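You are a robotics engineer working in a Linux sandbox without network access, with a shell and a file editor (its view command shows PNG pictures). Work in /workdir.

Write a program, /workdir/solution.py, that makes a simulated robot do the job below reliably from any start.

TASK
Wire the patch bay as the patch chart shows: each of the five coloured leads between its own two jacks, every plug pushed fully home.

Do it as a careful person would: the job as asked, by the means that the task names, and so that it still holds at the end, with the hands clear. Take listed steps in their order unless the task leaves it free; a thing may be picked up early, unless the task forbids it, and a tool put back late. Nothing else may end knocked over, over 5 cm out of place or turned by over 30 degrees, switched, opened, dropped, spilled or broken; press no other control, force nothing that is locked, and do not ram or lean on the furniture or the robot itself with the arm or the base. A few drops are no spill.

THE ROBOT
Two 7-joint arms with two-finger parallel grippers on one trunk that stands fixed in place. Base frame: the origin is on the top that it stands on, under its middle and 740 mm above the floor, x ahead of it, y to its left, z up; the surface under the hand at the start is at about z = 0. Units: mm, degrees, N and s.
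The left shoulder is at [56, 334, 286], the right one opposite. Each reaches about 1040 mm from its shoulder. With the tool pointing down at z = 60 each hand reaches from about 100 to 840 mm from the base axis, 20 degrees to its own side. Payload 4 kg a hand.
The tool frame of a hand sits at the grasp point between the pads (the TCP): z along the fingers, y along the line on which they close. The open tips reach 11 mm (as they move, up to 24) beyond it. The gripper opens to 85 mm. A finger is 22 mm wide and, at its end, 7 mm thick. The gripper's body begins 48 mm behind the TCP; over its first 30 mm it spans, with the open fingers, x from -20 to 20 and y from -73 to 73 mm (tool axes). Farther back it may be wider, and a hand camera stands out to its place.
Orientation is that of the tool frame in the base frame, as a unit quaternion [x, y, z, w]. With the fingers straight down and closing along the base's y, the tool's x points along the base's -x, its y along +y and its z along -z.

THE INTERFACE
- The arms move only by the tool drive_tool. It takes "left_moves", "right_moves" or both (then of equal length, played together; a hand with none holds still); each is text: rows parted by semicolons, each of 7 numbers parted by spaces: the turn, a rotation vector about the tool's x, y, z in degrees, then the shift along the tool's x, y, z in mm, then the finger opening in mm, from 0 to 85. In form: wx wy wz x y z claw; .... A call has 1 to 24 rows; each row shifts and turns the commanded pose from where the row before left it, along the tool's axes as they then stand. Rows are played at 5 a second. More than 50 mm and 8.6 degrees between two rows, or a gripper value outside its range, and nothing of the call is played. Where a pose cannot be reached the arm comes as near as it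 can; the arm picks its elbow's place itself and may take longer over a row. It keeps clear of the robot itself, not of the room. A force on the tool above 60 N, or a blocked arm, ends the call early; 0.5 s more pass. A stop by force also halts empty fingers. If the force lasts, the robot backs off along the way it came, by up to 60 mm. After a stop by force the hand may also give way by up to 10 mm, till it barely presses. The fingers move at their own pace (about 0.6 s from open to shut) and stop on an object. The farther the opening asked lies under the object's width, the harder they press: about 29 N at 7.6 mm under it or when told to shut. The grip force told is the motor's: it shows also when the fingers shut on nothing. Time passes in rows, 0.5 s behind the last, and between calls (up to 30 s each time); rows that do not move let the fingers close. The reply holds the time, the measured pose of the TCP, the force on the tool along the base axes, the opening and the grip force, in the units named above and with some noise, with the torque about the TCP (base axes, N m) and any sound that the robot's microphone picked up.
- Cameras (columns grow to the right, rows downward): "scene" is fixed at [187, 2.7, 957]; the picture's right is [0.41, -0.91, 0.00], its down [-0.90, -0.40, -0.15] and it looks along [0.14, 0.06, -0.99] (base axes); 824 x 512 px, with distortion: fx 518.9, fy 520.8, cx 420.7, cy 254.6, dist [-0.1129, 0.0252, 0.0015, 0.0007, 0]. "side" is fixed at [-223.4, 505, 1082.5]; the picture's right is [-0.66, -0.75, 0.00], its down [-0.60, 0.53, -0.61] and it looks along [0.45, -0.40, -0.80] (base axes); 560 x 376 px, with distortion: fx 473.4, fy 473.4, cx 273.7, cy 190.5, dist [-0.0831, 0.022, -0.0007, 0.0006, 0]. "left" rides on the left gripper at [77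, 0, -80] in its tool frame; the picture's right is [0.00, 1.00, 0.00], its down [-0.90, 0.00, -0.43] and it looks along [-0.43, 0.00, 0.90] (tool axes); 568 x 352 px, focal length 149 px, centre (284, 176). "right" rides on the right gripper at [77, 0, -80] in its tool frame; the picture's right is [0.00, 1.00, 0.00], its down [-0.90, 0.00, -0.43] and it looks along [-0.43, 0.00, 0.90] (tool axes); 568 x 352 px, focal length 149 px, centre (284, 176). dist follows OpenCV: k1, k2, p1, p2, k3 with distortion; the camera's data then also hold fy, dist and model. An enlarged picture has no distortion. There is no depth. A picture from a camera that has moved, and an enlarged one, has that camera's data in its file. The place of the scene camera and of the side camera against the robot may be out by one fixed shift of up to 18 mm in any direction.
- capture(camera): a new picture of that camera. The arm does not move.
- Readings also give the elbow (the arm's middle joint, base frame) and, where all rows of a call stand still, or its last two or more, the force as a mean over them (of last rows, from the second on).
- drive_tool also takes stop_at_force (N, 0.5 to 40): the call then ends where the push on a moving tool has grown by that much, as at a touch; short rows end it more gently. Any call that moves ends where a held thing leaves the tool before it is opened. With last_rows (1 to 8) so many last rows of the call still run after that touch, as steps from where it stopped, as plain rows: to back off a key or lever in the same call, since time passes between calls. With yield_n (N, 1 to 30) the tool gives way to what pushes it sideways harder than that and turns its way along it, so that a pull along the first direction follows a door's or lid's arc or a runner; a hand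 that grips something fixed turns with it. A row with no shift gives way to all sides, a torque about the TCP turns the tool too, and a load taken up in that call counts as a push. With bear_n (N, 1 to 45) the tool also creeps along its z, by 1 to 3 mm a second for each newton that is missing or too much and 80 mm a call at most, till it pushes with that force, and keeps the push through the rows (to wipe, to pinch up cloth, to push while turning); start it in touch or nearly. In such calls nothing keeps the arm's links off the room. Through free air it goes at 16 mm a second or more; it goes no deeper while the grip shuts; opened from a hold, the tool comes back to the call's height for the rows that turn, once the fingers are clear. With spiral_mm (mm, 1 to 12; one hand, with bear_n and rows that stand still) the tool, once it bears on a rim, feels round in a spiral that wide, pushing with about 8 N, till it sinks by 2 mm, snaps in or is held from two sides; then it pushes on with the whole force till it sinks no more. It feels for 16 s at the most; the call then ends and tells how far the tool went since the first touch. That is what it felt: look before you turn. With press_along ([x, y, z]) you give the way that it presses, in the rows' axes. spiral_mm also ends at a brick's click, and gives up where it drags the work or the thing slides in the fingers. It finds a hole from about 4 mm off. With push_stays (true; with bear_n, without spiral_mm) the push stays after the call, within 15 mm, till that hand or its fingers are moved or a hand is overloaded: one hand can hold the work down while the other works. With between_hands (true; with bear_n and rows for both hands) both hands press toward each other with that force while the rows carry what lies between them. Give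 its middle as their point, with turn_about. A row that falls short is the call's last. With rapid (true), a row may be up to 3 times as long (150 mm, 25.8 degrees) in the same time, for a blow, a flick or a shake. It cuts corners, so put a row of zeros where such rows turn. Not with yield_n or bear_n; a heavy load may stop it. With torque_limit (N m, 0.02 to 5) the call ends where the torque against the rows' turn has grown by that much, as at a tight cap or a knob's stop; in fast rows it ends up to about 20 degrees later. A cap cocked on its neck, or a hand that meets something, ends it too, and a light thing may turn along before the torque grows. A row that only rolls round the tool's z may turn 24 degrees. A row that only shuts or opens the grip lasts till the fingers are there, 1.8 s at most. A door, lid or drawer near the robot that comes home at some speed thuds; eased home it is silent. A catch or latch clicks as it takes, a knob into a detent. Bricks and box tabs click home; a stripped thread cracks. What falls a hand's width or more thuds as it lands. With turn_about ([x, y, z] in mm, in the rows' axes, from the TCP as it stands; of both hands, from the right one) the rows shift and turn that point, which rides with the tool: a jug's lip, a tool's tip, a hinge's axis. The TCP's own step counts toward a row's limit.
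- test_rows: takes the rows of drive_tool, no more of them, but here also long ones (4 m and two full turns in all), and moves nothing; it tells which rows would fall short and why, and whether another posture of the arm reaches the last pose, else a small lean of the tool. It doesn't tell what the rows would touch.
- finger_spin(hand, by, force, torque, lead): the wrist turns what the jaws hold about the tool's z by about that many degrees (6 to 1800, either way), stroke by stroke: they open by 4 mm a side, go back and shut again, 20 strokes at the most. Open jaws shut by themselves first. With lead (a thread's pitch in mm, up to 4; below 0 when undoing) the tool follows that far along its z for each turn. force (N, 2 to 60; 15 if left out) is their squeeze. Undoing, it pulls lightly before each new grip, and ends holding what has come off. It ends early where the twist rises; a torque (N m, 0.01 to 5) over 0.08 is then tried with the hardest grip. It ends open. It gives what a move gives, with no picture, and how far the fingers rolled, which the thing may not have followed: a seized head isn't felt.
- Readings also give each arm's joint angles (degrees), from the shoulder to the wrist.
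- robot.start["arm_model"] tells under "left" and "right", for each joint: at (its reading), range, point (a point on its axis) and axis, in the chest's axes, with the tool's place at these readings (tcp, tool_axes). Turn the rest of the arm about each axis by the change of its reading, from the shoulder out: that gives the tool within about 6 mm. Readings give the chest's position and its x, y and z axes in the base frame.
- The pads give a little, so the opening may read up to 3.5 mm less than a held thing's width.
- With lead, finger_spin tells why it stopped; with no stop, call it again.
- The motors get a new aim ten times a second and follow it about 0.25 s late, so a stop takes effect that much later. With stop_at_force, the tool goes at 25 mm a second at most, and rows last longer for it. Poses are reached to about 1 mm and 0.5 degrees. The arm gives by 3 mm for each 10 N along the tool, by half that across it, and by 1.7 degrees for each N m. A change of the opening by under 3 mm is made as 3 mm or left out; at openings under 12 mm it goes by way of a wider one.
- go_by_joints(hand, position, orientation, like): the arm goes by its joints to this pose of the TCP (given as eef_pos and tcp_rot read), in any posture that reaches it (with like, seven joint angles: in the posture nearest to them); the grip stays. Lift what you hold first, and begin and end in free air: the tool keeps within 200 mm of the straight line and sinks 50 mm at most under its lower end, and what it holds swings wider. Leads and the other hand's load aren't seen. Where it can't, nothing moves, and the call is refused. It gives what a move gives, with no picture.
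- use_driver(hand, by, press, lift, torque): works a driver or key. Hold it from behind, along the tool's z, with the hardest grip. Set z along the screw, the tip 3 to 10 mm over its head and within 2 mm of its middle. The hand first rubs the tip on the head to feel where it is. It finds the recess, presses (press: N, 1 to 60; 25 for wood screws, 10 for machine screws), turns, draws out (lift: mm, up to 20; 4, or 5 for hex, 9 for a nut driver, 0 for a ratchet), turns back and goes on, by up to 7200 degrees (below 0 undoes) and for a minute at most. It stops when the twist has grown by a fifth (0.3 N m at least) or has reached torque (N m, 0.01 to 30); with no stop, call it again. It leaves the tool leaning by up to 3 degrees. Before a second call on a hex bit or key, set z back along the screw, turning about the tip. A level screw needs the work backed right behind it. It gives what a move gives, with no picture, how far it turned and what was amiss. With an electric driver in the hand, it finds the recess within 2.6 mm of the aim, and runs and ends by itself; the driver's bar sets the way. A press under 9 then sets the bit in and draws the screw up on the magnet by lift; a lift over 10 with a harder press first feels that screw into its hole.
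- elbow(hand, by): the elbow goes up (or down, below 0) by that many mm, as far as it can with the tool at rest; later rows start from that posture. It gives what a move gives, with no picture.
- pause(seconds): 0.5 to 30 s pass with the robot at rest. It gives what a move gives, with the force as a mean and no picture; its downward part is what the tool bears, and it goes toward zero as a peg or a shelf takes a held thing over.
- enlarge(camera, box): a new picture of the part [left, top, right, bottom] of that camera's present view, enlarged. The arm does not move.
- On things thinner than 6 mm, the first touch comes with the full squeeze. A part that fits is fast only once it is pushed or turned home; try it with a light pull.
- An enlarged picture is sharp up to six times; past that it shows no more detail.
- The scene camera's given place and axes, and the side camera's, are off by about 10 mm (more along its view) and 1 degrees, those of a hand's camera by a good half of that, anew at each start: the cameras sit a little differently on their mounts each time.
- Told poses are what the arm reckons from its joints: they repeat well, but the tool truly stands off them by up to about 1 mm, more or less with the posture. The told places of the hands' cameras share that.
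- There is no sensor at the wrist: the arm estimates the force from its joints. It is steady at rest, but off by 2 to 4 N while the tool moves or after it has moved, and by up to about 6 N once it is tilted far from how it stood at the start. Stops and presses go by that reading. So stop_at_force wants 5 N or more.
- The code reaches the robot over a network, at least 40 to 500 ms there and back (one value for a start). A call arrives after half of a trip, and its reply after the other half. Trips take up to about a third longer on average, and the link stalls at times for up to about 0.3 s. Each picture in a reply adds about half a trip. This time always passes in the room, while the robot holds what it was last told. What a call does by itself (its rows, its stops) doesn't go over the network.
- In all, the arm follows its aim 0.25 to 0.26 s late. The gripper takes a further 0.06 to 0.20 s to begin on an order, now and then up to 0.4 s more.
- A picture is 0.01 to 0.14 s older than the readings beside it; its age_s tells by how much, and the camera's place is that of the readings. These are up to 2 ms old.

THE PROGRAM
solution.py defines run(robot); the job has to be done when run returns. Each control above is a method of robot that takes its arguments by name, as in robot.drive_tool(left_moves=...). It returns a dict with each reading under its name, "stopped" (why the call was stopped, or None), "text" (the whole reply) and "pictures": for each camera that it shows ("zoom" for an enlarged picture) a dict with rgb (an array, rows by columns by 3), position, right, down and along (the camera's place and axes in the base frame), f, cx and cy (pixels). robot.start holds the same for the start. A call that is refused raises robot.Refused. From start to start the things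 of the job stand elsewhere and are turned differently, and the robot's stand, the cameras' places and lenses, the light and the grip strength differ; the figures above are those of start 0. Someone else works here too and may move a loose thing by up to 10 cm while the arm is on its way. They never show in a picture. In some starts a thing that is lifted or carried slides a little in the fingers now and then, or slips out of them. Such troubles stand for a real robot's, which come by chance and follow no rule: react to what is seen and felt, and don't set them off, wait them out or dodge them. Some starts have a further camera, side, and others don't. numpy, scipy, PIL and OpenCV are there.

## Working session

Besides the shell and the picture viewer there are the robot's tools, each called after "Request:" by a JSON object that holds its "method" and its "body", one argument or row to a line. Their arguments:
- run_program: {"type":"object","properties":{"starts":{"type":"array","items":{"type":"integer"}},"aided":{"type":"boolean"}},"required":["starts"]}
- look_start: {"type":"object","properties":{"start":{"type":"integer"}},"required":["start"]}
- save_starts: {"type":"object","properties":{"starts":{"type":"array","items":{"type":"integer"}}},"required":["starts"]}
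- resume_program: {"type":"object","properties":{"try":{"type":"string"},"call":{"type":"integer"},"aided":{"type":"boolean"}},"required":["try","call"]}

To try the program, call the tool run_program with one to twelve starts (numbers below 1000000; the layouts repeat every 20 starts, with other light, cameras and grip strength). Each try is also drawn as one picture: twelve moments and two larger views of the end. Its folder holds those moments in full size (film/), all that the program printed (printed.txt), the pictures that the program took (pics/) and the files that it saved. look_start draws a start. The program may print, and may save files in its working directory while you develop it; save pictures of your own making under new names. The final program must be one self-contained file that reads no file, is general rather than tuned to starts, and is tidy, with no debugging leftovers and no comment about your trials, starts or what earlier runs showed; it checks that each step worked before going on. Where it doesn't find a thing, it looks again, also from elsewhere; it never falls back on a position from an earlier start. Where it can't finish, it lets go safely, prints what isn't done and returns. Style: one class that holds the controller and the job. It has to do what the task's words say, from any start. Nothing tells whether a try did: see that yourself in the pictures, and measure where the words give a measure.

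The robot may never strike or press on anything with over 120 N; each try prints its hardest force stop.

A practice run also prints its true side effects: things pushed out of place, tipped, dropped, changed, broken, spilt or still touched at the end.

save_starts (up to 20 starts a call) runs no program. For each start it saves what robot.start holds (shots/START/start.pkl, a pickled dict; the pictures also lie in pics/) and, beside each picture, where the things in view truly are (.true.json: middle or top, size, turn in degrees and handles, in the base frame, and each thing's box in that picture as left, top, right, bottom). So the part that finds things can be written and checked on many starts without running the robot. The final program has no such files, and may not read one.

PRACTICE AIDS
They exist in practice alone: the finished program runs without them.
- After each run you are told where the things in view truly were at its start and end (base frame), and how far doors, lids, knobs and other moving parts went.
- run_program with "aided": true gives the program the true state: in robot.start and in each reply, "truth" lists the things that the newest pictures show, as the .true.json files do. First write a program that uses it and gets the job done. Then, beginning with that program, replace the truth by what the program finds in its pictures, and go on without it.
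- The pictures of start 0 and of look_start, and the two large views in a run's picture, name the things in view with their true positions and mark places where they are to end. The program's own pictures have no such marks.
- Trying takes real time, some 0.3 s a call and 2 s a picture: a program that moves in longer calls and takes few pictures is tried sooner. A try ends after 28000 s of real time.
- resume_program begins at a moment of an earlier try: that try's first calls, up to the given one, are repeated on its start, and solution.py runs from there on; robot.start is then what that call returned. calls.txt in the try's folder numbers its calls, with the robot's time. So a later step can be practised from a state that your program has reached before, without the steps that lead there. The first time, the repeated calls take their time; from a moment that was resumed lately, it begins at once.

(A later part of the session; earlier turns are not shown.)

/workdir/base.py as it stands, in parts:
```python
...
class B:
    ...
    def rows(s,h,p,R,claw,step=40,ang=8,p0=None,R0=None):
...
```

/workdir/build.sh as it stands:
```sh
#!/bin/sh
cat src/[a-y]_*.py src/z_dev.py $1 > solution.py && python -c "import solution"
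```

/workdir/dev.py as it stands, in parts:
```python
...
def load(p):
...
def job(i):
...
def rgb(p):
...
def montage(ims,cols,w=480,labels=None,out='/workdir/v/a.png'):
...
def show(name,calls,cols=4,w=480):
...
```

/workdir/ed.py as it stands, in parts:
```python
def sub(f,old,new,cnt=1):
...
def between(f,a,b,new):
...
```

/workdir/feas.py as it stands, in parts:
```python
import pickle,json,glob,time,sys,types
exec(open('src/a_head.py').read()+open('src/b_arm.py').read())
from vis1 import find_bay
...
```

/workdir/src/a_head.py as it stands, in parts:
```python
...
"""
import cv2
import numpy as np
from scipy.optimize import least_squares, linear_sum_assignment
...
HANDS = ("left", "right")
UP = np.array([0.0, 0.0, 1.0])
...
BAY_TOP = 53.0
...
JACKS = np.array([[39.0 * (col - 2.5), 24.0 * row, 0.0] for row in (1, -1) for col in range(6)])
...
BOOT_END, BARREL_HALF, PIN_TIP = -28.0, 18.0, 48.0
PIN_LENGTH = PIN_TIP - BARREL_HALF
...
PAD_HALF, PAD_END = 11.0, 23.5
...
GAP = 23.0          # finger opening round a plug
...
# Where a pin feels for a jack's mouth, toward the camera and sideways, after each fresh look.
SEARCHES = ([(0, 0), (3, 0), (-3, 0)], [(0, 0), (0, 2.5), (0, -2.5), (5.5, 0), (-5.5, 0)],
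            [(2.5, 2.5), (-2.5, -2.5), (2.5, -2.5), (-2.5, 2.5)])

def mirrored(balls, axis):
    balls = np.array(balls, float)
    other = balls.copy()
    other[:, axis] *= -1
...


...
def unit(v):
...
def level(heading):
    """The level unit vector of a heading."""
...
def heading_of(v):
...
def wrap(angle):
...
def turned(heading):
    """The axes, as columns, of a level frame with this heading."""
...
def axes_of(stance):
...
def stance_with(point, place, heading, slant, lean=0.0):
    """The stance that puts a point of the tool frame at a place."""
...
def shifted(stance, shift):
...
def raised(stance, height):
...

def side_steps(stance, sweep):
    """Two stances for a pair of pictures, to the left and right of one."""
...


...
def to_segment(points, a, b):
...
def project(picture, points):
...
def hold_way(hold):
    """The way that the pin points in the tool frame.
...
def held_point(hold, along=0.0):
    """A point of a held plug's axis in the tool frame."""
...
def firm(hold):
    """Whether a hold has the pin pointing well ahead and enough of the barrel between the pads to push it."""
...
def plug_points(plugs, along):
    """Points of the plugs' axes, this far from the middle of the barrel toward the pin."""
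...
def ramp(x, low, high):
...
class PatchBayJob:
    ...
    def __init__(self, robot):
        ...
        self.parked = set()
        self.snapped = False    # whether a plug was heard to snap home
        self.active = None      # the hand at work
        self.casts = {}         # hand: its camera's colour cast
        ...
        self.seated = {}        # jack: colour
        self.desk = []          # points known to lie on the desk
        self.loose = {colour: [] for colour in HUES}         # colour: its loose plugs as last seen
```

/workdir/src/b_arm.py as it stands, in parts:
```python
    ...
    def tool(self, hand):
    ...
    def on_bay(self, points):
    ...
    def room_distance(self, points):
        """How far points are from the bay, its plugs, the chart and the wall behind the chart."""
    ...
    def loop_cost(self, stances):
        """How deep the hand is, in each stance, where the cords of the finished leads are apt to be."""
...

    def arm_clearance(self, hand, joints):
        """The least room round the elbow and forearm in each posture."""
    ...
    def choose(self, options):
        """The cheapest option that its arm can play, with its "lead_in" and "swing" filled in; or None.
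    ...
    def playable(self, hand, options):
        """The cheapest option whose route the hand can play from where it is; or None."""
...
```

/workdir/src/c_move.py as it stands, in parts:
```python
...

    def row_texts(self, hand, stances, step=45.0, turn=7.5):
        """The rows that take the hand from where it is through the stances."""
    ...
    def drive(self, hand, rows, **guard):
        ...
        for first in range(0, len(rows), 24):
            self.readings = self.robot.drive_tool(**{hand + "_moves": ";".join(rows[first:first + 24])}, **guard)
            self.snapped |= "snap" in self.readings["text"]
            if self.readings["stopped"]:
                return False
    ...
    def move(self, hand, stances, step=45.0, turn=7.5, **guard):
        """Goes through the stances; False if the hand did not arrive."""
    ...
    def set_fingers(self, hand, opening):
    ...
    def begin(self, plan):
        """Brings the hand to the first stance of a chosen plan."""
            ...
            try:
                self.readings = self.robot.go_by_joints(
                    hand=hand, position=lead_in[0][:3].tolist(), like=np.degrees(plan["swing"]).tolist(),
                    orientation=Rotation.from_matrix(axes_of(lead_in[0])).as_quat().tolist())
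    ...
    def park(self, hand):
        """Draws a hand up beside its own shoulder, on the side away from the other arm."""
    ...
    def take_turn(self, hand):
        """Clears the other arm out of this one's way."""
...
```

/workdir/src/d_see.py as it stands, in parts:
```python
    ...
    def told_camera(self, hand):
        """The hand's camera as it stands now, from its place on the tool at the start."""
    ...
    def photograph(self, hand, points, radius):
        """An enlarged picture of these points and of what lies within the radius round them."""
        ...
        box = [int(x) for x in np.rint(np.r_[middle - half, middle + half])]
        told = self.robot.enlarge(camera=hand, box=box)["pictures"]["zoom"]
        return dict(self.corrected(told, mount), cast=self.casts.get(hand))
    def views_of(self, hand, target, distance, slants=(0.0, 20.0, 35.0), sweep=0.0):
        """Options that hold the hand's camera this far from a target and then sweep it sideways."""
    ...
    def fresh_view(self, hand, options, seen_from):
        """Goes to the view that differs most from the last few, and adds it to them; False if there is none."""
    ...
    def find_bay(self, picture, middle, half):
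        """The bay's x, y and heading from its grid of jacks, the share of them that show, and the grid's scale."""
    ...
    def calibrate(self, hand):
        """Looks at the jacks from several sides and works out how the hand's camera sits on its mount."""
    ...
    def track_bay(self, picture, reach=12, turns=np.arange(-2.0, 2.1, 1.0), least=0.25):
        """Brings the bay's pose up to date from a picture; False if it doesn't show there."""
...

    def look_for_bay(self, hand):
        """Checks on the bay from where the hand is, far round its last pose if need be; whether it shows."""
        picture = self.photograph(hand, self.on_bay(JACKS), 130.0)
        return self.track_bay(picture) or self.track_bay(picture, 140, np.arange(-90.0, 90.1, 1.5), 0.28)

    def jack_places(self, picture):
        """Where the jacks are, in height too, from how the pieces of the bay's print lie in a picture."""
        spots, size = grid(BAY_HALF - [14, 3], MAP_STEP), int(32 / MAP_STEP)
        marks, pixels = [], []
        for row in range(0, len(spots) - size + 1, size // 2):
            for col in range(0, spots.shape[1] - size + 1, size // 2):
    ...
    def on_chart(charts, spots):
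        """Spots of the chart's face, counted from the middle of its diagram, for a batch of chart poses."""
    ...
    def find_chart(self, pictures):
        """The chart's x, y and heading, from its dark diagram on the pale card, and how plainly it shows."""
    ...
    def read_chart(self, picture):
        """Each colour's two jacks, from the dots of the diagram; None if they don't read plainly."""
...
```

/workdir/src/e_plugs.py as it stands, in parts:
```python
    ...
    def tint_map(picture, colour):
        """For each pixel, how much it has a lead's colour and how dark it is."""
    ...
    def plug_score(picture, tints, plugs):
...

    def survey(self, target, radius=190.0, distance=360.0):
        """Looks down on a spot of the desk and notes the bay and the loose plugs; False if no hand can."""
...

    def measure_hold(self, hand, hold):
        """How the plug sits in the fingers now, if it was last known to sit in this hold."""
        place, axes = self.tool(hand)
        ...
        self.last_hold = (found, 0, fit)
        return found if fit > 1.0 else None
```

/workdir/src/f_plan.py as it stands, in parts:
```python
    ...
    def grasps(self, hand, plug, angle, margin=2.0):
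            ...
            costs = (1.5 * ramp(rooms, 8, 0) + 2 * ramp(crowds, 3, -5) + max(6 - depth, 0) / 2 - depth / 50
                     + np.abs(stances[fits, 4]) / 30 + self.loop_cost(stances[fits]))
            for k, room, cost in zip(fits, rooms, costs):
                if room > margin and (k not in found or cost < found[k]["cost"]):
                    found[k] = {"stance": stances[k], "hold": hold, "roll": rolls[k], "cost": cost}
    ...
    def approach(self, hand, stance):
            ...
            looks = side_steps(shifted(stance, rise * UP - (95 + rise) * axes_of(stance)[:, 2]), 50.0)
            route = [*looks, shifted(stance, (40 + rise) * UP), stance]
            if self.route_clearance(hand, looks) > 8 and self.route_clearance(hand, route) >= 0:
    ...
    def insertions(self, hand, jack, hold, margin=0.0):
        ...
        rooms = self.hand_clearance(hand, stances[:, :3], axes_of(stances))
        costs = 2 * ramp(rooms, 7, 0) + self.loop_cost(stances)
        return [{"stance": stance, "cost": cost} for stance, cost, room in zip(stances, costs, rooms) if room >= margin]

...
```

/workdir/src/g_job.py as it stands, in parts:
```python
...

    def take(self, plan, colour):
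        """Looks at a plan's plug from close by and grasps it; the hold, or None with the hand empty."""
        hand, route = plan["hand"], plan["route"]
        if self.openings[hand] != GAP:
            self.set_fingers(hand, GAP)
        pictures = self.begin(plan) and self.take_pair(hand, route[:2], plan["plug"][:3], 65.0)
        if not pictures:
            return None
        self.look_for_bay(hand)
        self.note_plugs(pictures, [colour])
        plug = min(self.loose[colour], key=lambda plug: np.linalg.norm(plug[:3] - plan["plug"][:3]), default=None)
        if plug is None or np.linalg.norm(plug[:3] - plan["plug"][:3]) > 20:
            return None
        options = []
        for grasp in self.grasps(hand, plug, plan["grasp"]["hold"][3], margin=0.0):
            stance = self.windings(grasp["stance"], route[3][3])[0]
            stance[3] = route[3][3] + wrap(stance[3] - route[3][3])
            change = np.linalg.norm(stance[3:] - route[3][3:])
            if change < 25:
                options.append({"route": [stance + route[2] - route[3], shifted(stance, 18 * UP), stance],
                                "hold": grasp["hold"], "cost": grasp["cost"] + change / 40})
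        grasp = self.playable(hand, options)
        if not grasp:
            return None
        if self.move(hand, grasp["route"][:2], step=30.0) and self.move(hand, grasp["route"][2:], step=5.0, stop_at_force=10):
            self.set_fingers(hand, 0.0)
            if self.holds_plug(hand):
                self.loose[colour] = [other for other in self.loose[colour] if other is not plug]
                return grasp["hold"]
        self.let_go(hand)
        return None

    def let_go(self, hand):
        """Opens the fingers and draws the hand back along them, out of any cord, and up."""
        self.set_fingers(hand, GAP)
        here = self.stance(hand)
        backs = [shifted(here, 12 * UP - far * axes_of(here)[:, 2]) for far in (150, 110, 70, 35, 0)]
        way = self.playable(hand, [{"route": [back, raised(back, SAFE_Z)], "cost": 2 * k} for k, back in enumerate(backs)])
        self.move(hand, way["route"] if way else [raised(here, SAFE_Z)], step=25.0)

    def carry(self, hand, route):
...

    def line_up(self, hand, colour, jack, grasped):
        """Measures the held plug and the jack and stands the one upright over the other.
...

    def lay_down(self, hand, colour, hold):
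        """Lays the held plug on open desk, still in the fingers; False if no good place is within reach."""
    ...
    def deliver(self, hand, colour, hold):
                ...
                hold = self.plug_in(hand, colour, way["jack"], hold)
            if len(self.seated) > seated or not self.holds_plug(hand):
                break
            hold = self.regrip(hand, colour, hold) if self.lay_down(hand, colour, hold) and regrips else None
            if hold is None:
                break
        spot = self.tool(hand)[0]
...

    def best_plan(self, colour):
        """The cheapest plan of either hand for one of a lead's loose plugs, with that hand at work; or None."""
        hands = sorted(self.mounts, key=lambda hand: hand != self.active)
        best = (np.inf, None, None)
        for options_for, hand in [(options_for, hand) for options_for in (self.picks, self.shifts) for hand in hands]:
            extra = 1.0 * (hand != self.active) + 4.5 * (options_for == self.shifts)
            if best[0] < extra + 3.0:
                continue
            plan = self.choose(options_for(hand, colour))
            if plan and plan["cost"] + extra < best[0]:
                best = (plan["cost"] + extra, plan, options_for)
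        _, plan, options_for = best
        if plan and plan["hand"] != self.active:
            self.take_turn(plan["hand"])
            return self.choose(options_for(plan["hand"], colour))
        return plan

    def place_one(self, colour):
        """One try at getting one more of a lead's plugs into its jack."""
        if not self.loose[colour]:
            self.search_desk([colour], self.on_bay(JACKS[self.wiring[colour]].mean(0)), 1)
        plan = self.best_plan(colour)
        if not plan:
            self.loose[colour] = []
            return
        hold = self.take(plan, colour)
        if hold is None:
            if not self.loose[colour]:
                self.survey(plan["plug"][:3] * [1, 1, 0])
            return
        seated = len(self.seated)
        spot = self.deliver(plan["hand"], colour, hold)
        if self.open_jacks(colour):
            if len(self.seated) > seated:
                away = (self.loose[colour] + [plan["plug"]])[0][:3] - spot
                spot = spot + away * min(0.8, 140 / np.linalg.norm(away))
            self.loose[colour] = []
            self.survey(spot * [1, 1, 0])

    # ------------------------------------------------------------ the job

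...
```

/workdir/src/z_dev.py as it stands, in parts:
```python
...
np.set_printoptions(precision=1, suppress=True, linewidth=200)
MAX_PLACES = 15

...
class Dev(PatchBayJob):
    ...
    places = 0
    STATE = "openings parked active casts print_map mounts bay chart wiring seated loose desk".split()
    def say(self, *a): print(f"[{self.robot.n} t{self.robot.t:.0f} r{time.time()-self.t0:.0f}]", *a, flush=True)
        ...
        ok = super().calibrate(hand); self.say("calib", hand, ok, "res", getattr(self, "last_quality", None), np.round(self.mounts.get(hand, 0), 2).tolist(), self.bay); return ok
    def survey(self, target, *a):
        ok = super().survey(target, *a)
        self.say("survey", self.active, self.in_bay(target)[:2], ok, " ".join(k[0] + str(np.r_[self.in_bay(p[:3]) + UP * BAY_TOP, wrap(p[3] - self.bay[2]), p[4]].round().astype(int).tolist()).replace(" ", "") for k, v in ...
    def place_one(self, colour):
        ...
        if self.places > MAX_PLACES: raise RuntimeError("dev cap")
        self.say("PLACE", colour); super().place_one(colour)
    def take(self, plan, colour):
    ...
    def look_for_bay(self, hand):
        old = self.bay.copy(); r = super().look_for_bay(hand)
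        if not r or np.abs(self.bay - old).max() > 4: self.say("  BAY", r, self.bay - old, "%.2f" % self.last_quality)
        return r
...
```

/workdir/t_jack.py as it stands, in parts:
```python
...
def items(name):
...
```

```bash
cd /workdir && python - <<'E'
from ed import *
between('a_head.py','SEARCHES = ','\n\ndef mirrored','''SEARCHES = ([(0, 0), (-3, 0), (3, 0)], [(0, 0), (-5.5, 0), (0, 3), (0, -3), (5.5, 0)],
            [(0, 0), (-3, 2.5), (-3, -2.5), (3, 2.5), (3, -2.5)])
''')
sub('a_head.py','''def side_steps(''','''def backed(stance, far):
    """A stance drawn back as nearly upward as the plane of the pads allows."""
    closing = axes_of(stance)[:, 1]
    return shifted(stance, far * unit(UP - closing[2] * closing))


def side_steps(''')
sub('a_head.py','''        self.snapped = False    # whether a plug was heard to snap home
''','''        self.heard = set()      # "snap" and "pop": a plug went home, or left it
''')
sub('a_head.py','''        self.desk = []          # points known to lie on the desk
''','''        self.desk = []          # points known to lie on the desk
        self.setbacks = []      # stances in which a grasp or an insertion failed
''')
sub('c_move.py','''    def row_texts(''','''    def ask(self, control, **arguments):
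        """Calls one of the robot's controls and notes what its microphone picked up."""
        reply = getattr(self.robot, control)(**arguments)
        self.heard.update(sound for sound in ("snap", "pop") if sound in reply["text"])
        return reply

    def row_texts(''')
sub('c_move.py','''self.robot.drive_tool(**{hand + "_moves": ";".join(rows[first:first + 24])}, **guard)
            self.snapped |= "snap" in self.readings["text"]
''','''self.ask("drive_tool", **{hand + "_moves": ";".join(rows[first:first + 24])}, **guard)
''')
sub('c_move.py','''self.robot.go_by_joints(
                    hand=hand,''','''self.ask(
                    "go_by_joints", hand=hand,''')
sub('d_see.py','self.robot.enlarge(camera=hand, box=box)','self.ask("enlarge", camera=hand, box=box)')
between('d_see.py','    def look_for_bay(','    def jack_places(','''    def look_for_bay(self, hand):
        """Checks on the bay from where the hand is, far round its last pose if need be; whether it shows."""
        camera = self.told_camera(hand)
        sights = unit(self.on_bay(JACKS) - camera["position"])
        if np.mean((sights[:, 2] < -0.5) & (sights @ camera["along"] > 0.6)) < 0.5:
            return False
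        picture = self.photograph(hand, self.on_bay(JACKS), 130.0)
        return self.track_bay(picture) or self.track_bay(picture, 140, np.arange(-90.0, 90.1, 1.5), 0.28)

''')
sub('b_arm.py','''    def arm_clearance(''','''    def setback_cost(self, stances):
        """How often something has failed near each stance, counting double where the hand was turned alike."""
        cost = np.zeros(len(stances))
        for failed in self.setbacks:
            alike = np.linalg.norm(wrap(stances[:, 3:] - failed[3:]), axis=1) < 25
            cost += ramp(np.linalg.norm(stances[:, :3] - failed[:3], axis=1), 45, 30) * (1 + alike)
        return cost

    def arm_clearance(''')
# plugs
between('e_plugs.py','    def survey(','    def measure_hold(','''    def survey(self, target, distance=360.0, variety=0.0):
        """Looks down on a spot of the desk and notes the bay and the loose plugs; False if no hand can."""
        for hand in (self.active, HANDS[self.active == "left"]):
            options = [dict(view, cost=view["cost"] + variety * self.random.random())
                       for view in self.views_of(hand, target, distance, sweep=90.0)]
            if hand != self.active:
                if hand not in self.mounts or not self.choose(options):
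                    break
                self.take_turn(hand)
            plan = self.choose(options)
            pictures = plan and self.begin(plan) and self.take_pair(hand, plan["route"], target, 190.0)
            if pictures:
                if not self.track_bay(pictures[1], least=0.33):
                    self.look_for_bay(hand)
                self.note_plugs(pictures, [colour for colour in self.wiring if self.open_jacks(colour)])
                return True
        return False

    def search_desk(self, colours, near=None, enough=2, variety=0.0):
        """Surveys spot after spot, beginning near a place, until the loose plugs of these colours are known."""
        spots = self.on_bay(np.array([[x, y, -BAY_TOP] for x, y in (
            (225, -40), (-225, -40), (40, 130), (0, -150), (0, 0), (-190, 110), (230, 110), (-180, -170), (180, -170),
            (380, -30), (-380, -30), (0, -280))], float))
        order = np.arange(len(spots)) if near is None else np.linalg.norm(spots - near, axis=1)
        for spot in spots[np.argsort(order)][:6 if near is None else None]:
            if all(len(self.loose[colour]) >= min(enough, len(self.open_jacks(colour))) for colour in colours):
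                return
            self.survey(spot, variety=variety)

    def rise_of(self, views, jack):
        """How far a jack's plug stands proud in these views of the bay, and how plainly it shows at all."""
        rises = np.arange(-3.0, PIN_LENGTH - 1)
        fits = [self.plug_score(picture, self.tint_map(picture, self.seated[jack]),
                                np.array([[*places[jack] + (BARREL_HALF + rise) * UP, 0.0, -90.0] for rise in rises]))
                for picture, places in views]
        fit = np.cbrt(np.mean(np.maximum(fits, 0) ** 3, 0))
        return rises[np.argmax(fit + 0.04 * (rises == 0))], fit.max()

''')
sub('e_plugs.py','''        """How the plug sits in the fingers now, if it was last known to sit in this hold."""''','''        """How the plug sits in the fingers now, if it was last known to sit in this hold; None if it doesn't show."""''')
sub('e_plugs.py','''        return found if fit > 1.0 else None''','''        return found if fit > 1.08 or np.linalg.norm((found - hold) / [3, 3, 3, 6, 6]) < 1 else None
''')
# planning
sub('f_plan.py','''                     + np.abs(stances[fits, 4]) / 30 + self.loop_cost(stances[fits]))
            for k, room, cost in zip(fits, rooms, costs):
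                if room > margin and (k not in found or cost < found[k]["cost"]):''','''                     + np.abs(stances[fits, 4]) / 30 + self.loop_cost(stances[fits]) + 2.5 * self.setback_cost(stances[fits]))
            for k, room, crowd, cost in zip(fits, rooms, crowds, costs):
                if room > margin and crowd > -4 and (k not in found or cost < found[k]["cost"]):''')
sub('f_plan.py','route = [*looks, shifted(stance, (40 + rise) * UP), stance]','route = [*looks, backed(stance, 40 + rise), stance]')
sub('f_plan.py','''costs = 2 * ramp(rooms, 7, 0) + self.loop_cost(stances)
''','''costs = 2 * ramp(rooms, 7, 0) + self.loop_cost(stances) + self.setback_cost(stances)
''')
s=open('src/f_plan.py').read().rstrip('\n')+'''

    def rakes(self, hand, colour):
        """Options that push one of a lead's loose plugs sideways, off what crowds it, with the pads' corners."""
        options = []
        for plug, side, turn, slant in product(self.loose[colour], (-1, 1), (0, 180), (45.0, 32.0)):
            push = side * np.cross(UP, level(plug[3]))
            ends = plug_points(plug, (BOOT_END, 0, PIN_TIP)) + 35 * push
            room = min([self.room_distance(ends).min()] + [to_segment(ends, *plug_points(other, (BOOT_END, PIN_TIP))).min()
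                       for plugs in self.loose.values() for other in plugs if other is not plug])
            corner = np.r_[plug[:2], self.floor_under(plug[:3]) + 2.0] - 8 * push
            start = stance_with([-PAD_HALF, 0, PAD_END], corner, heading_of(push) + turn, slant)
            route = [shifted(start, 25 * UP), start, shifted(start, 40 * push), shifted(start, 40 * push + 60 * UP)]
            options.append({"hand": hand, "plug": plug, "route": route, "grasp": None,
                            "cost": 3 * ramp(room, 50, 10) + (45 - slant) / 20 + self.random.random()})
        return options
'''
open('src/f_plan.py','w').write(s)
sub('a_head.py','import cv2\n','from itertools import product\n\nimport cv2\n')
# job
between('g_job.py','    def take(','    def let_go(','''    def take(self, plan, colour):
        """Looks at a plan's plug from close by and grasps it; the hold, or None with the hand empty."""
        hand, route, where = plan["hand"], plan["route"], plan["plug"][:3]
        pictures = self.begin(plan) and self.take_pair(hand, route[:2], where, 65.0)
        if not pictures:
            return None
        self.look_for_bay(hand)
        self.note_plugs(pictures, [each for each, plugs in self.loose.items()
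                                   if any(np.linalg.norm(plug[:3] - where) < 70 for plug in plugs)])
        plug = min(self.loose[colour], key=lambda plug: np.linalg.norm(plug[:3] - where), default=None)
        if plug is None or np.linalg.norm(plug[:3] - where) > 20:
            return None
        options = []
        for grasp in self.grasps(hand, plug, plan["grasp"]["hold"][3], margin=0.0):
            change = wrap(grasp["stance"][3:] - route[3][3:])
            if np.linalg.norm(change) < 25:
                stance = np.r_[grasp["stance"][:3], route[3][3:] + change]
                options.append({"route": [backed(stance, far) for far in (np.linalg.norm(route[2] - route[3]), 18, 0)],
                                "hold": grasp["hold"], "cost": grasp["cost"] + np.linalg.norm(change) / 40})
        grasp = self.playable(hand, options)
        if not grasp:
            return None
        if self.move(hand, grasp["route"][:2], step=30.0):
            self.move(hand, grasp["route"][2:], step=5.0, stop_at_force=10)
            if np.linalg.norm(self.tool(hand)[0] - grasp["route"][2][:3]) < 5.5:
                self.set_fingers(hand, 0.0)
                if self.holds_plug(hand):
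                    self.loose[colour] = [other for other in self.loose[colour] if other is not plug]
                    return grasp["hold"]
        self.let_go(hand)
        return None

    def rake(self, plan):
        """Sets the pads' corners down beside a plug, as deep as they go, and pushes it sideways."""
        hand, (_, start, end, _) = plan["hand"], plan["route"]
        if self.begin(plan):
            self.move(hand, [start], step=2.5, stop_at_force=6)
            self.move(hand, [self.stance(hand, start[3]) + end - start], step=5.0, stop_at_force=12)
            self.let_go(hand)

''')
between('g_job.py','    def line_up(','    def lay_down(','''    def line_up(self, hand, jack, grasped):
        """Measures the held plug and the jack and stands the one upright over the other.

        Gives the hold and the stance in which the plug will be home; either is None if it can't be had.
        """
        hold = grasped
        for _ in range(4):
            if not self.holds_plug(hand):
                break
            hold = self.measure_hold(hand, grasped)
            if hold is None and self.move(hand, [shifted(self.stance(hand), 30 * UP)]):
                hold = self.measure_hold(hand, grasped)
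            if hold is None or not firm(hold):
                break
            picture = self.photograph(hand, self.on_bay(JACKS[jack]), 85.0)
            if not (self.track_bay(picture, least=0.2) or self.look_for_bay(hand)):
                break
            here = self.stance(hand)
            way = self.playable(hand, [
                {"route": [self.over(home), home], "cost": way["cost"] + abs(home[3] - here[3]) / 25}
                for way in self.insertions(hand, jack, hold) for home in self.windings(way["stance"], here[3])])
            if not way:
                break
            over, home = way["route"]
            if np.linalg.norm((over - here)[:2]) < 25 and np.linalg.norm((over - here)[3:]) < 9:
                return hold, shifted(home, self.jack_places(picture)[jack] - self.on_bay(JACKS[jack]))
            self.move(hand, [over], step=30.0)
        return hold, None

    def enter(self, hand, home, offsets):
        """Feels for the jack's mouth at these offsets; the stance for home once the pin is in, or None."""
        for offset in offsets:
            aim = shifted(home, turned(home[3]) @ np.r_[offset, 0])
            if not self.move(hand, [shifted(aim, UP * (PIN_LENGTH + 5))], step=25.0) or not self.holds_plug(hand):
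                return None
            self.move(hand, [shifted(aim, UP * (PIN_LENGTH - 12))], step=2.5, stop_at_force=10)
            if self.stance(hand)[2] - aim[2] < PIN_LENGTH - 7:
                return aim
            self.move(hand, [shifted(self.stance(hand, home[3]), 8 * UP)])
        return None

    def push_home(self, hand, home):
        """Pushes the pin down its jack and eases off; whether the plug was heard to snap home."""
        self.heard.discard("snap")
        goal = shifted(home, -4 * UP)
        for _ in range(3):
            self.move(hand, [goal], step=3.0, stop_at_force=40)
            push = self.readings[hand + "_contact_force"][2]
            if "snap" in self.heard or self.readings["stopped"] or push > 32:
                break
            goal = shifted(self.stance(hand), -3 * UP)
        self.last_push = (self.stance(hand)[2] - home[2], push, bool(self.readings["stopped"]))
        self.move(hand, [shifted(self.stance(hand), UP * 0.18 * max(push, 0))])
        return "snap" in self.heard

    def plug_in(self, hand, colour, jack, grasped):
        """Puts the plug that is held over a jack into it and notes it as seated; its last known hold."""
        for count, offsets in enumerate(SEARCHES):
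            hold, home = self.line_up(hand, jack, grasped)
            if home is None:
                break
            aim = self.enter(hand, home, offsets)
            if aim is not None and self.push_home(hand, aim):
                self.seated[jack] = colour
                break
            self.setbacks += [home] * (count > 0)
            self.move(hand, [raised(self.stance(hand), self.over(home)[2])], step=15.0)
        return hold

''')
sub('g_job.py','''            if len(self.seated) > seated or not self.holds_plug(hand):
                break
            hold = self.regrip(hand, colour, hold) if self.lay_down(hand, colour, hold) and regrips else None
''','''            if len(self.seated) > seated or not self.holds_plug(hand):
                break
            laid = self.lay_down(hand, colour, self.hold_for(90.0) if hold is None else hold)
            hold = self.regrip(hand, colour, hold) if laid and regrips and hold is not None else None
''')
between('g_job.py','    def best_plan(',None,'''    def best_plan(self, colour):
        """The cheapest plan of either hand for one of a lead's loose plugs, with that hand at work; or None."""
        hands = sorted(self.mounts, key=lambda hand: hand != self.active)
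        best = (np.inf, None, None)
        for (options_for, extra), hand in product(((self.picks, 0.0), (self.shifts, 4.5), (self.rakes, 9.0)), hands):
            extra += 1.0 * (hand != self.active)
            plan = self.choose(options_for(hand, colour)) if best[0] > extra + 3.0 else None
            if plan and plan["cost"] + extra < best[0]:
                best = (plan["cost"] + extra, plan, options_for)
        _, plan, options_for = best
        if plan and plan["hand"] != self.active:
            self.take_turn(plan["hand"])
            return self.choose(options_for(plan["hand"], colour))
        return plan

    def place_one(self, colour, variety):
        """One try at getting one more of a lead's plugs into its jack."""
        if not self.loose[colour]:
            self.search_desk([colour], self.on_bay(JACKS[self.wiring[colour]].mean(0)), 1, variety)
        plan = self.best_plan(colour)
        if not plan:
            self.loose[colour] = []
            return
        hand, spot, seated = plan["hand"], plan["plug"][:3], len(self.seated)
        if self.openings[hand] != GAP:
            self.set_fingers(hand, GAP)
        if plan["grasp"] is None:
            self.rake(plan)
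            self.setbacks = [stance for stance in self.setbacks if np.linalg.norm(stance[:3] - spot) > 45]
        elif (hold := self.take(plan, colour)) is None:
            self.setbacks.append(plan["route"][3])
        else:
            end = self.deliver(hand, colour, hold)
            away = (self.loose[colour] + [plan["plug"]])[0][:3] - end
            spot = end + away * min(0.8, 140 / np.linalg.norm(away)) * (len(self.seated) > seated)
            self.loose[colour] = []
        if self.open_jacks(colour):
            self.survey(spot * [1, 1, 0], variety=variety)

    # ------------------------------------------------------------ the job

    def find_things(self):
        """Finds the bay and the chart from afar, with the hands drawn aside if need be; whether they show."""
        pictures = self.robot.start["pictures"]
        for _ in range(4):
            found = [self.find_bay(picture, (380, 0), (280, 620)) for picture in pictures.values()]
            best, share, _ = max(found, key=lambda each: each[1])
            if share > 0.7:
                self.bay = np.median([bay for bay, share, _ in found if share > 0.7 and np.abs(bay - best).max() < 60], 0)
                self.chart, _ = self.find_chart(list(pictures.values()))
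                return True
            for hand, side in zip(HANDS, (1, -1)):
                self.move(hand, [shifted(self.stance(hand), [-30.0, 60.0 * side, 40.0])])
            pictures = {name: self.ask("capture", camera=name)["pictures"][name] for name in pictures}
        return False

    def read_wiring(self):
        """Reads the chart from close by, from another side if it doesn't read plainly."""
        hand = self.active
        for turn in (0, 30, -30, 15, -15):
            middle = self.on_chart(self.chart[None], np.zeros((1, 2)))[0, 0]
            options = self.views_of(hand, middle, 300.0, (25.0, 45.0))
            for option in options:
                option["cost"] = abs(wrap(option["route"][0][3] - self.chart[2] - 90 - turn)) / 20
            plan = self.choose([option for option in options if option["cost"] < 3])
            if plan and self.begin(plan):
                picture = self.photograph(hand, middle, 190.0)
                chart, plainness = self.find_chart([picture])
                if plainness > 0.75:
                    self.chart = chart
                    self.wiring = self.read_chart(picture)
                    if self.wiring:
                        return True
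        return False

    def get_bearings(self):
        """Finds the bay, sets the hands' cameras right and reads the chart; whether the work can begin."""
        if not self.find_things():
            return False
        for hand in HANDS:
            self.take_turn(hand)
            self.calibrate(hand)
        for hand in reversed(self.mounts):
            self.take_turn(hand)
            if self.read_wiring():
                return True
        return False

    def inspect(self):
        """Looks at the bay from several sides and strikes the plugs that aren't home off the list of seated ones."""
        hand, seen_from, views, bare = self.active, [], [], set()
        for _ in range(7):
            if len(views) < 4 and self.fresh_view(hand, self.views_of(hand, self.on_bay(20 * UP), 330.0, (35.0,)), seen_from):
                self.tag = "inspect"
                picture = self.photograph(hand, self.on_bay(JACKS + 20 * UP), 30.0)
                if self.track_bay(picture, least=0.2) or self.look_for_bay(hand):
                    views.append((picture, self.jack_places(picture)))
        allowed = 2.5 if "pop" in self.heard else 4.0
        self.heard.discard("pop")
        for jack, colour in list(self.seated.items()) if views else ():
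            rise, plainness = self.rise_of(views, jack)
            if plainness < 0.22 or rise > allowed:
                del self.seated[jack]
                self.loose[colour] += [self.seated_plug(jack) + [0, 0, rise, 0, 0]] * (plainness >= 0.22)

    def run(self):
        if not self.get_bearings():
            print("Not done: the bay or the chart could not be made out.")
            return
        self.search_desk(list(self.wiring))
        order = sorted(self.wiring, key=lambda colour: np.abs(JACKS[self.wiring[colour], 0]).sum())
        for lap in range(4):
            for colour, count in product(order, range(6)):
                if self.open_jacks(colour):
                    self.place_one(colour, variety=2.0 * (lap > 0 or count > 2))
                    if "pop" in self.heard:
                        self.inspect()
            self.inspect()
            if not any(map(self.open_jacks, order)):
                break
        self.park(self.active)
        for colour in filter(self.open_jacks, order):
            print(f"Not done: {len(self.open_jacks(colour))} of the {colour} lead's plugs not home.")
''')
sub('g_job.py','hand, seen_from, views, bare = self.active, [], [], set()','hand, seen_from, views = self.active, [], []')
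# dev
sub('z_dev.py','seated loose desk"','seated loose desk setbacks"')
sub('z_dev.py','''    def survey(self, target, *a):
        ok = super().survey(target, *a)''','''    def survey(self, target, *a, **k):
        ok = super().survey(target, *a, **k)''')
sub('z_dev.py','def place_one(self, colour):','def place_one(self, colour, variety=0.0):')
sub('z_dev.py','self.say("PLACE", colour); super().place_one(colour)','self.colour = colour; self.say("PLACE", colour); super().place_one(colour, variety)')
between('z_dev.py','    def measure_hold(','    def lay_down(','''    def rake(self, plan):
        self.say(" RAKE", plan["hand"], plan["plug"], "cost %.1f" % plan["cost"]); super().rake(plan)
    def best_plan(self, colour):
        r = super().best_plan(colour)
        if not r: self.say(" NO PLAN", self.loose[colour])
        return r
    def rise_of(self, views, jack):
        r = super().rise_of(views, jack); self.rises.append("%d:%.0f/%.2f" % (jack, *r)); return r
    def inspect(self):
        self.rises = []; old = set(self.seated); super().inspect(); self.say("inspect", " ".join(self.rises), "STRUCK" * bool(old - set(self.seated)), old - set(self.seated) or "")
    def measure_hold(self, hand, hold):
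        self.tag = ("hold", self.colour, hold); r = super().measure_hold(hand, hold); h = self.last_hold[0]
        place, axes = self.tool(hand); tr = ""
        for t in self.true_plugs(self.colour):
            c = (np.array(t["centre"]) - place) @ axes
            if np.linalg.norm(c) < 60: tr = ("true", t.get("tilt"), "dcentre", held_point(h, 10) - c)
        self.hold_text = (h - hold, "%.2f" % self.last_hold[2], "tilt %.1f" % np.degrees(np.arccos(-(axes @ hold_way(h))[2])), *tr)
        if r is None or self.last_hold[2] < 1.15 or abs(h[3] - hold[3]) > 10: self.say("  HOLD", "NONE" * (r is None), *self.hold_text)
        return r
    def line_up(self, hand, jack, hold):
        r = super().line_up(hand, jack, hold); self.line_text = (jack, self.bay, np.round(self.last_quality, 2).tolist(), *getattr(self, "hold_text", ()))
        if r[1] is None: self.say("  LINE UP FAILED", *self.line_text, self.readings[hand + "_opening"])
        return r
    def enter(self, hand, home, offsets):
        r = super().enter(hand, home, offsets)
        if r is None or np.abs(r - home).max() > 0: self.say("  ENTER", "MISSED" if r is None else ((r - home)[:3] @ turned(home[3]))[:2], *self.line_text)
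        return r
    def push_home(self, hand, home):
        r = super().push_home(hand, home); self.say("  push" if r else "  PUSH FAILED", np.array(self.last_push), *getattr(self, "line_text", ())[:1], *getattr(self, "hold_text", ())); return r
''')
sub('z_dev.py','''if not r or np.abs(self.bay - old).max() > 4: self.say("  BAY", r, self.bay - old, "%.2f" % self.last_quality)''','''if np.abs(self.bay - old).max() > 4: self.say("  BAY", r, self.bay - old, "%.2f" % self.last_quality)''')
sub('z_dev.py','MAX_PLACES = 15','MAX_PLACES = 20')
E
./build.sh && cat t_find.py && grep -n "pop" runs/015_start0/calls.txt | head -3; sed -n 1,3p runs/015_start0/calls.txt | cut -c1-300
```

```text
from dev import *
from t_col import plugs
for i in range(4):
    L=pickle.load(open(f'runs/008_start{i}/log.pkl','rb')); J=job(i); J.bay=L['bay']; J.chart=L['chart']
    for h in HANDS:
        if h not in L['mounts']: continue
        J.print_map=None
        J.learn_top(h,[J.corrected(p,L['mounts'][h]) for p in L[h]],J.on_bay(grid(BAY_HALF - [14, 3], MAP_STEP)))
        pics=[dict(p,cast=J.casts[h]) for p in L[h+'_over']]; t0=time.time(); print(i,h,J.casts[h])
        for k in HUES:
            for p,f in J.find_plugs(pics,k):
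                kk,c,a=min(plugs(i),key=lambda t:np.linalg.norm(t[1]-p[:3]))
                print('  ',k,kk,round(f,2),p[:3]-c,round(wrap(p[3]-heading_of(a)),1),round(p[4],1))
        print('   t',time.time()-t0)
        for p in pics:
            J.bay=L['bay']+[0,0,0]; t0=time.time(); print('   track',J.track_bay(p),J.bay-L['bay'],J.last_quality,time.time()-t0,end=' ')
            J.bay=L['bay']+[60,-50,20]; t0=time.time(); print(J.track_bay(p),J.bay-L['bay'],J.last_quality,time.time()-t0)
        J.bay=L['bay']
1 8.3 s drive_tool
2 11.1 s drive_tool
3 11.1 s enlarge
```

```bash
cd /workdir && export OMP_NUM_THREADS=1 OPENBLAS_NUM_THREADS=1 && time python t_det.py && python t_det2.py | cut -c1-200 | head -70
```

```text
time 3.2743389154302665
green 53 fit [0.56 0.86 0.97 1.02] edge [0.89 1.38 1.46 1.52] d [2.08 3.04]
blue 31 fit [0.73 0.75 0.9  0.99] edge [1.34 1.58 1.64 1.74] d [2.44 3.5 ]
white 71 fit [0.63 0.72 0.91 1.  ] edge [1.06 1.38 1.73 1.91] d [2.01 3.34]
red 40 fit [0.73 0.97 1.06 1.08] edge [0.78 1.49 1.56 1.65] d [2.12 3.55]
yellow 58 fit [0.65 0.74 0.92 0.95] edge [0.73 1.11 1.47 1.72] d [2.36 5.03]
BAD  1 011_start0 32 white [517. 164.   9. 262.   5.] f 0.80 e 1.05 d 343 
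weak 3 011_start0 72 yellow [141. -95.   7. 220.  -0.] f 0.84 e 1.22 d 2 
weak 11 011_start0 176 white [160.  60.   7. 226.   4.] f 0.70 e 1.09 d 2 
MISS 13 011_start0 200 white [197.0, 52.0, 7.0] 90
BAD  14 011_start0 205 white [ 198. -105.   50.  400. -119.] f 0.67 e 1.68 d 115 
BAD  15 011_start0 210 white [104. -72.  35. 107. -48.] f 0.99 e 1.18 d 14 
BAD  15 011_start0 210 white [206. -99.  43.  35. -53.] f 0.75 e 1.63 d 126 
BAD  16 011_start0 215 white [170. -65.  47.  91. -82.] f 0.67 e 1.56 d 79 
BAD  16 011_start0 215 white [201.  27. 117.  83. -59.] f 0.65 e 1.03 d 103 
MISS 16 011_start0 215 yellow [76.0, -59.0, 9.0] 94
BAD  17 011_start0 220 white [155. -60.  70. 267. -91.] f 0.69 e 0.90 d 71 
MISS 17 011_start0 220 yellow [76.0, -59.0, 9.0] 94
weak 18 011_start0 229 yellow [ 85. -53.  15. 194.  -2.] f 0.86 e 1.16 d 6 
BAD  18 011_start0 229 yellow [ 87. -54.  29. 193. -10.] f 0.65 e 0.91 d 20 
BAD  19 011_start0 237 white [156. -58.  67. 426. -80.] f 0.73 e 0.98 d 74 
BAD  19 011_start0 237 yellow [ 74. -56.  22. 226.  92.] f 0.64 e 0.90 d 25 
MISS 19 011_start0 237 yellow [75.0, -53.0, 7.0] 91
BAD  20 011_start0 245 white [ 156.  -58.   64.  249. -101.] f 0.76 e 1.01 d 73 
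BAD  20 011_start0 245 white [174. -63.  42.  48. -67.] f 0.74 e 1.04 d 85 
MISS 20 011_start0 245 yellow [75.0, -53.0, 7.0] 91
BAD  24 011_start0 296 white [ 197. -105.   45.  394. -109.] f 0.72 e 1.54 d 113 
BAD  26 011_start0 314 blue [288.  29.  81. 220. -62.] f 0.67 e 1.30 d 15 seated
MISS 28 011_start0 336 yellow [74.0, -52.0, 7.0] 90
BAD  30 011_start3 32 green [403.  28.  22. 482.  56.] f 0.81 e 0.89 d 41 
BAD  32 011_start3 59 green [222. 151.  75. 140. -60.] f 0.77 e 0.86 d 136 
MISS 33 011_start3 64 blue [144.0, -191.0, 7.0] 90
MISS 33 011_start3 64 yellow [248.0, -136.0, 7.0] 90
MISS 33 011_start3 64 yellow [246.0, -175.0, 7.0] 90
weak 34 011_start3 117 white [215. 218.   8. 181.  -7.] f 0.69 e 1.31 d 1 
BAD  39 011_start3 158 white [210. 255.  11. 197.  20.] f 0.68 e 0.80 d 9 
BAD  41 011_start3 176 white [211. 253.  13. 202.  25.] f 0.70 e 1.00 d 13 
weak 43 011_start3 194 white [209. 258.   5. 188.   3.] f 0.63 e 1.06 d 1 
BAD  47 011_start3 245 white [216.  14.  75. 487. -76.] f 0.65 e 1.31 d 210 
MISS 49 011_start3 282 red [249.0, 296.0, 7.0] 90
BAD  52 011_start3 332 white [338. 159.  45. 230. -98.] f 0.67 e 1.03 d 82 
BAD  52 011_start3 332 white [ 217.   63.   70.   28. -113.] f 0.66 e 1.52 d 177 
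weak 56 011_start3 374 green [363.  62.   5.  44.   4.] f 0.97 e 1.34 d 2 
weak 57 011_start3 380 white [295. 250.   9. 165.   6.] f 0.73 e 1.34 d 2 
weak 57 011_start3 380 red [261. 297.   8. 190.   4.] f 0.73 e 0.78 d 2 
BAD  60 011_start3 417 red [253. 289.  19. 305.  55.] f 0.66 e 0.79 d 24 
weak 60 011_start3 417 yellow [ 259. -138.    5.  178.   -3.] f 0.74 e 0.85 d 3 
BAD  64 014_start0 72 white [ 282.   14.   78.  300. -100.] f 0.66 e 1.48 d 172 
MISS 65 014_start0 77 yellow [161.0, -132.0, 7.0] 90
MISS 70 014_start0 280 blue [387.0, 113.0, 24.0] 54
BAD  70 014_start0 280 white [326. -49.  90. 151. -51.] f 0.68 e 1.05 d 244 
weak 76 014_start0 503 yellow [ 167. -120.    5.  217.   -3.] f 0.90 e 1.29 d 6 
weak 85 014_start3 51 green [410.  11.   5. 260.   2.] f 0.64 e 1.19 d 2 
weak 86 014_start3 56 green [414.  11.   5. 260.   1.] f 0.56 e 0.89 d 3 
MISS 90 014_start3 97 yellow [248.0, -136.0, 7.0] 90
MISS 91 014_start3 108 yellow [248.0, -136.0, 7.0] 90
MISS 92 014_start3 114 blue [144.0, -191.0, 7.0] 90
MISS 92 014_start3 114 yellow [248.0, -136.0, 7.0] 90
MISS 92 014_start3 114 yellow [246.0, -175.0, 7.0] 90
weak 94 014_start3 156 blue [ 279. -104.   39.  262.  -59.] f 0.73 e 1.34 d 3 
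BAD  96 014_start3 218 red [254. 295.  11. 191.  23.] f 0.66 e 0.86 d 10 
weak 97 014_start3 246 yellow [ 258. -154.    7.  182.   -8.] f 0.70 e 1.17 d 5 
MISS 104 014_start3 434 yellow [247.0, -159.0, 7.0] 90
BAD  105 014_start3 442 yellow [ 245. -168.   15.  268.   40.] f 0.71 e 0.77 d 15 
MISS 105 014_start3 442 yellow [247.0, -159.0, 7.0] 90
weak 106 014_start3 447 yellow [ 246. -165.    9.  267.  -11.] f 0.65 e 0.73 d 1 
MISS 106 014_start3 447 yellow [247.0, -159.0, 7.0] 90
weak 107 014_start3 452 yellow [ 248. -163.   13.  258.  -17.] f 0.72 e 0.78 d 4 
MISS 110 014_start3 467 yellow [247.0, -159.0, 7.0] 90
MISS 120 014_start3 527 yellow [247.0, -159.0, 7.0] 90
real	3m13.988s
user	6m16.554s
sys	0m3.482s
```

```bash
cd /workdir && python - <<'E'
from dev import *
S=pickle.load(open('pairs.pkl','rb')); D=pickle.load(open('det.pkl','rb'))
ims=[];lab=[]
for i in (15,24,33,92,104,106,28,13):
    s=S[i]; im=rgb(s['b'])['rgb'].copy()
    for d in D:
        if d['i']==i:
            if d['p'] is None: q=project(s['b'],np.array(d['t']['centre'])); cv2.circle(im,tuple(q.astype(int)),14,(255,0,255),1)
            elif d['d']>8 and d['f']>.68 and d['e']>1.35: q=project(s['b'],d['p'][:3]); cv2.circle(im,tuple(q.astype(int)),14,(255,0,0),1)
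    ims.append(im); lab.append(i)
montage(ims,4,480,lab)
E
```

```text
(no output)
```

View /workdir/v/a.png

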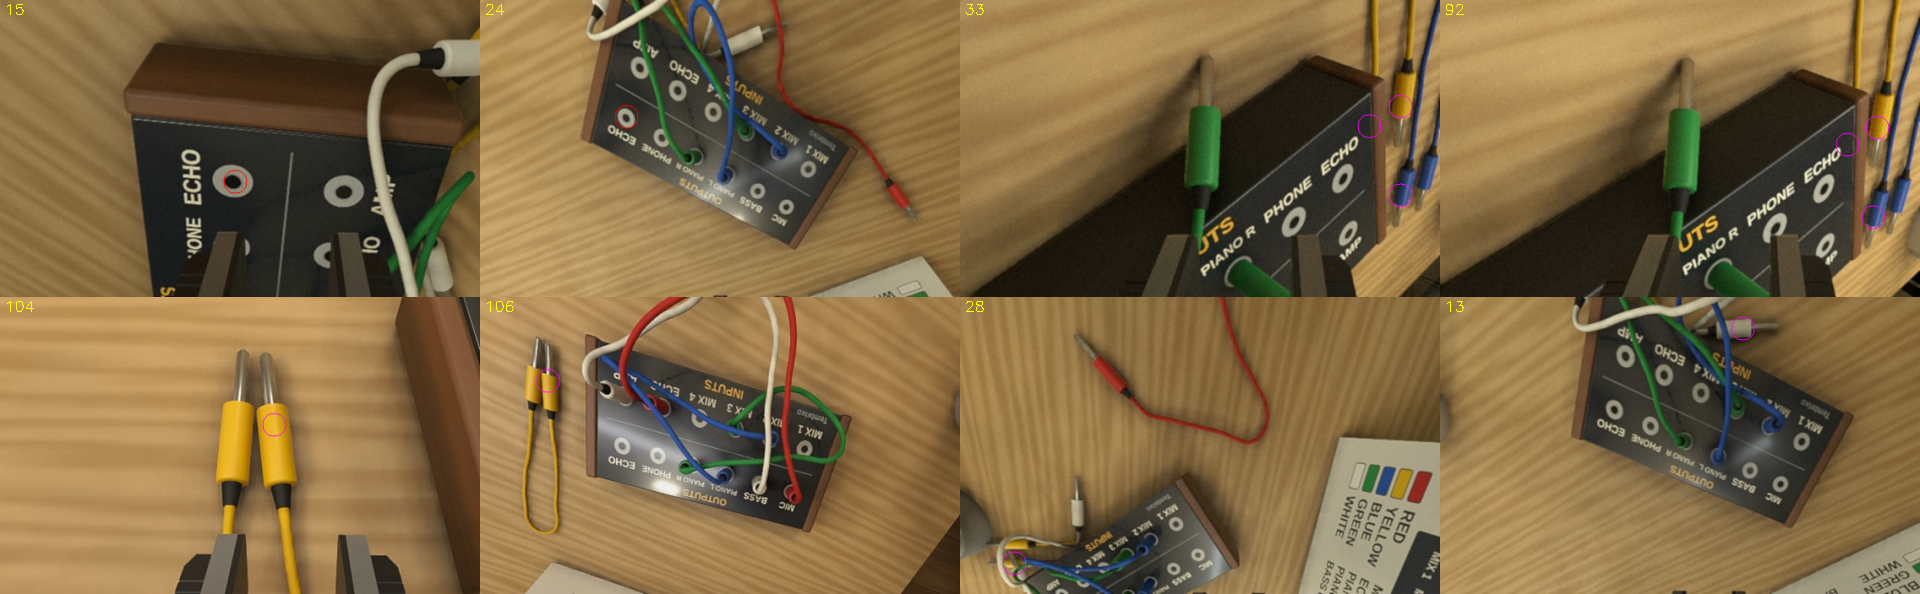

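```bash
cd /workdir && cat t_dbg.py; python - <<'E'
from dev import *
S=pickle.load(open('pairs.pkl','rb'))
for i in (104,106):
    s=S[i]; J=job(3); J.bay=s['bay']; J.chart=s['chart']; J.wiring=s['wiring']
    pics=[dict(rgb(s['a'])),dict(rgb(s['b']))]
    print([t['centre'] for t in s['true'] if t['name']=='yellow plug'])
    orig=J.search
    def srch(score,start,spread,rounds=12,count=200):
        r=orig(score,start,spread,rounds,count)
        if count==80: print('   rough',np.round(start),'->',r[0].round(1),'%.2f'%r[1])
        return r
    J.search=srch
    f,t=J.plug_scorer(pics,'yellow'); print([len(J.barrel_rays(p,x)) for p,x in zip(pics,t)])
    print(J.find_plugs(pics,'yellow'))
    if i==104: montage([np.uint8(np.dstack([x[...,0]]*3)*255) for x in t]+[p['rgb'] for p in pics],4,480)
E
```

```text
from dev import *
S=pickle.load(open('pairs.pkl','rb')); ims=[]; lab=[]
for arg in sys.argv[1:]:
    i,k=arg.split(':'); s=S[int(i)]; J=job(int(s['name'].split('start')[1])); J.bay=s['bay']; J.chart=s['chart']; J.wiring=s['wiring']
    pics=[dict(rgb(s['a'])),dict(rgb(s['b']))]
    F=J.find_plugs(pics,k); fit_of,tints=J.plug_scorer(pics,k)
    print(arg,[(p.round(1).tolist(),round(float(f),2),round(float(e),2)) for p,f,e in F])
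    for t in s['true']:
        if t['name']==k+' plug':
            best=None
            for turn in (90,-90):
                p=np.r_[t['centre'],t['yaw']+turn,t.get('tilt',90)-90]; p[:3]-=10*pin_way(p)
                q,e=J.search(lambda x:fit_of(x,0),p,[2,2,2,3,3]); q,e=J.search(lambda x:fit_of(x,1),q,[1,1,1,2,2])
                if best is None or e>best[1]: best=(q,e)
            print('    from truth',t['centre'],best[0].round(1),'f %.2f e %.2f'%(fit_of(best[0][None])[0],best[1]))
    for p,t in zip(pics,tints):
        im=p['rgb'].copy()
        for q,f,e in F:
            a=project(p,plug_points(q,(-18,18,48))).round().astype(int); cv2.line(im,tuple(a[0]),tuple(a[2]),(255,0,255),1); cv2.circle(im,tuple(a[2]),2,(0,255,255),-1)
        for r in J.barrel_rays(p,t): cv2.circle(im,tuple(project(p,p['position']+100*r).round().astype(int)),3,(0,0,255),-1)
        ims+=[im,(np.dstack([t[...,0],t[...,0],t[...,1]])*255).astype(np.uint8)]; lab+=[arg,'']
montage(ims,4,480,lab)
[[247.0, -159.0, 7.0], [246.0, -175.0, 7.0]]
[1, 1]
   rough [ 251. -177.    7.  180.    0.] -> [ 254.8 -176.6    5.8  176.4   -1.6] 1.11
   rough [ 244. -169.    7.  260.    0.] -> [ 243.8 -168.     6.7  257.3   -8.2] 0.60
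   rough [ 244. -169.    7.   80.    0.] -> [ 245.2 -168.5    9.6   72.4   17.8] 0.61
   rough [ 255. -165.    7.  140.    0.] -> [ 256.3 -167.5    5.7  148.1    3.1] 0.64
   rough [ 244. -168.    7.  260.    0.] -> [ 244.8 -167.9    7.9  254.9   -9.3] 0.60
   rough [ 244. -168.    7.   80.    0.] -> [ 243.8 -167.7    6.4   76.8    6.2] 0.59
[(array([ 255.61, -176.26,    5.56,  177.37,    0.37]), np.float64(1.0365124305710196), np.float64(1.87883738427929))]
[[247.0, -159.0, 7.0], [246.0, -175.0, 7.0]]
[6, 9]
   rough [ 242. -172.    7.  260.    0.] -> [ 244.9 -167.3    8.6  267.4  -10.6] 0.69
   rough [ 253. -167.    7.  320.    0.] -> [ 247.4 -172.     6.5  304.2   -5.4] 0.60
[(array([ 245.87, -164.72,    9.23,  266.69,  -11.36]), np.float64(0.6486342528834939), np.float64(0.7306769229415611))]
```

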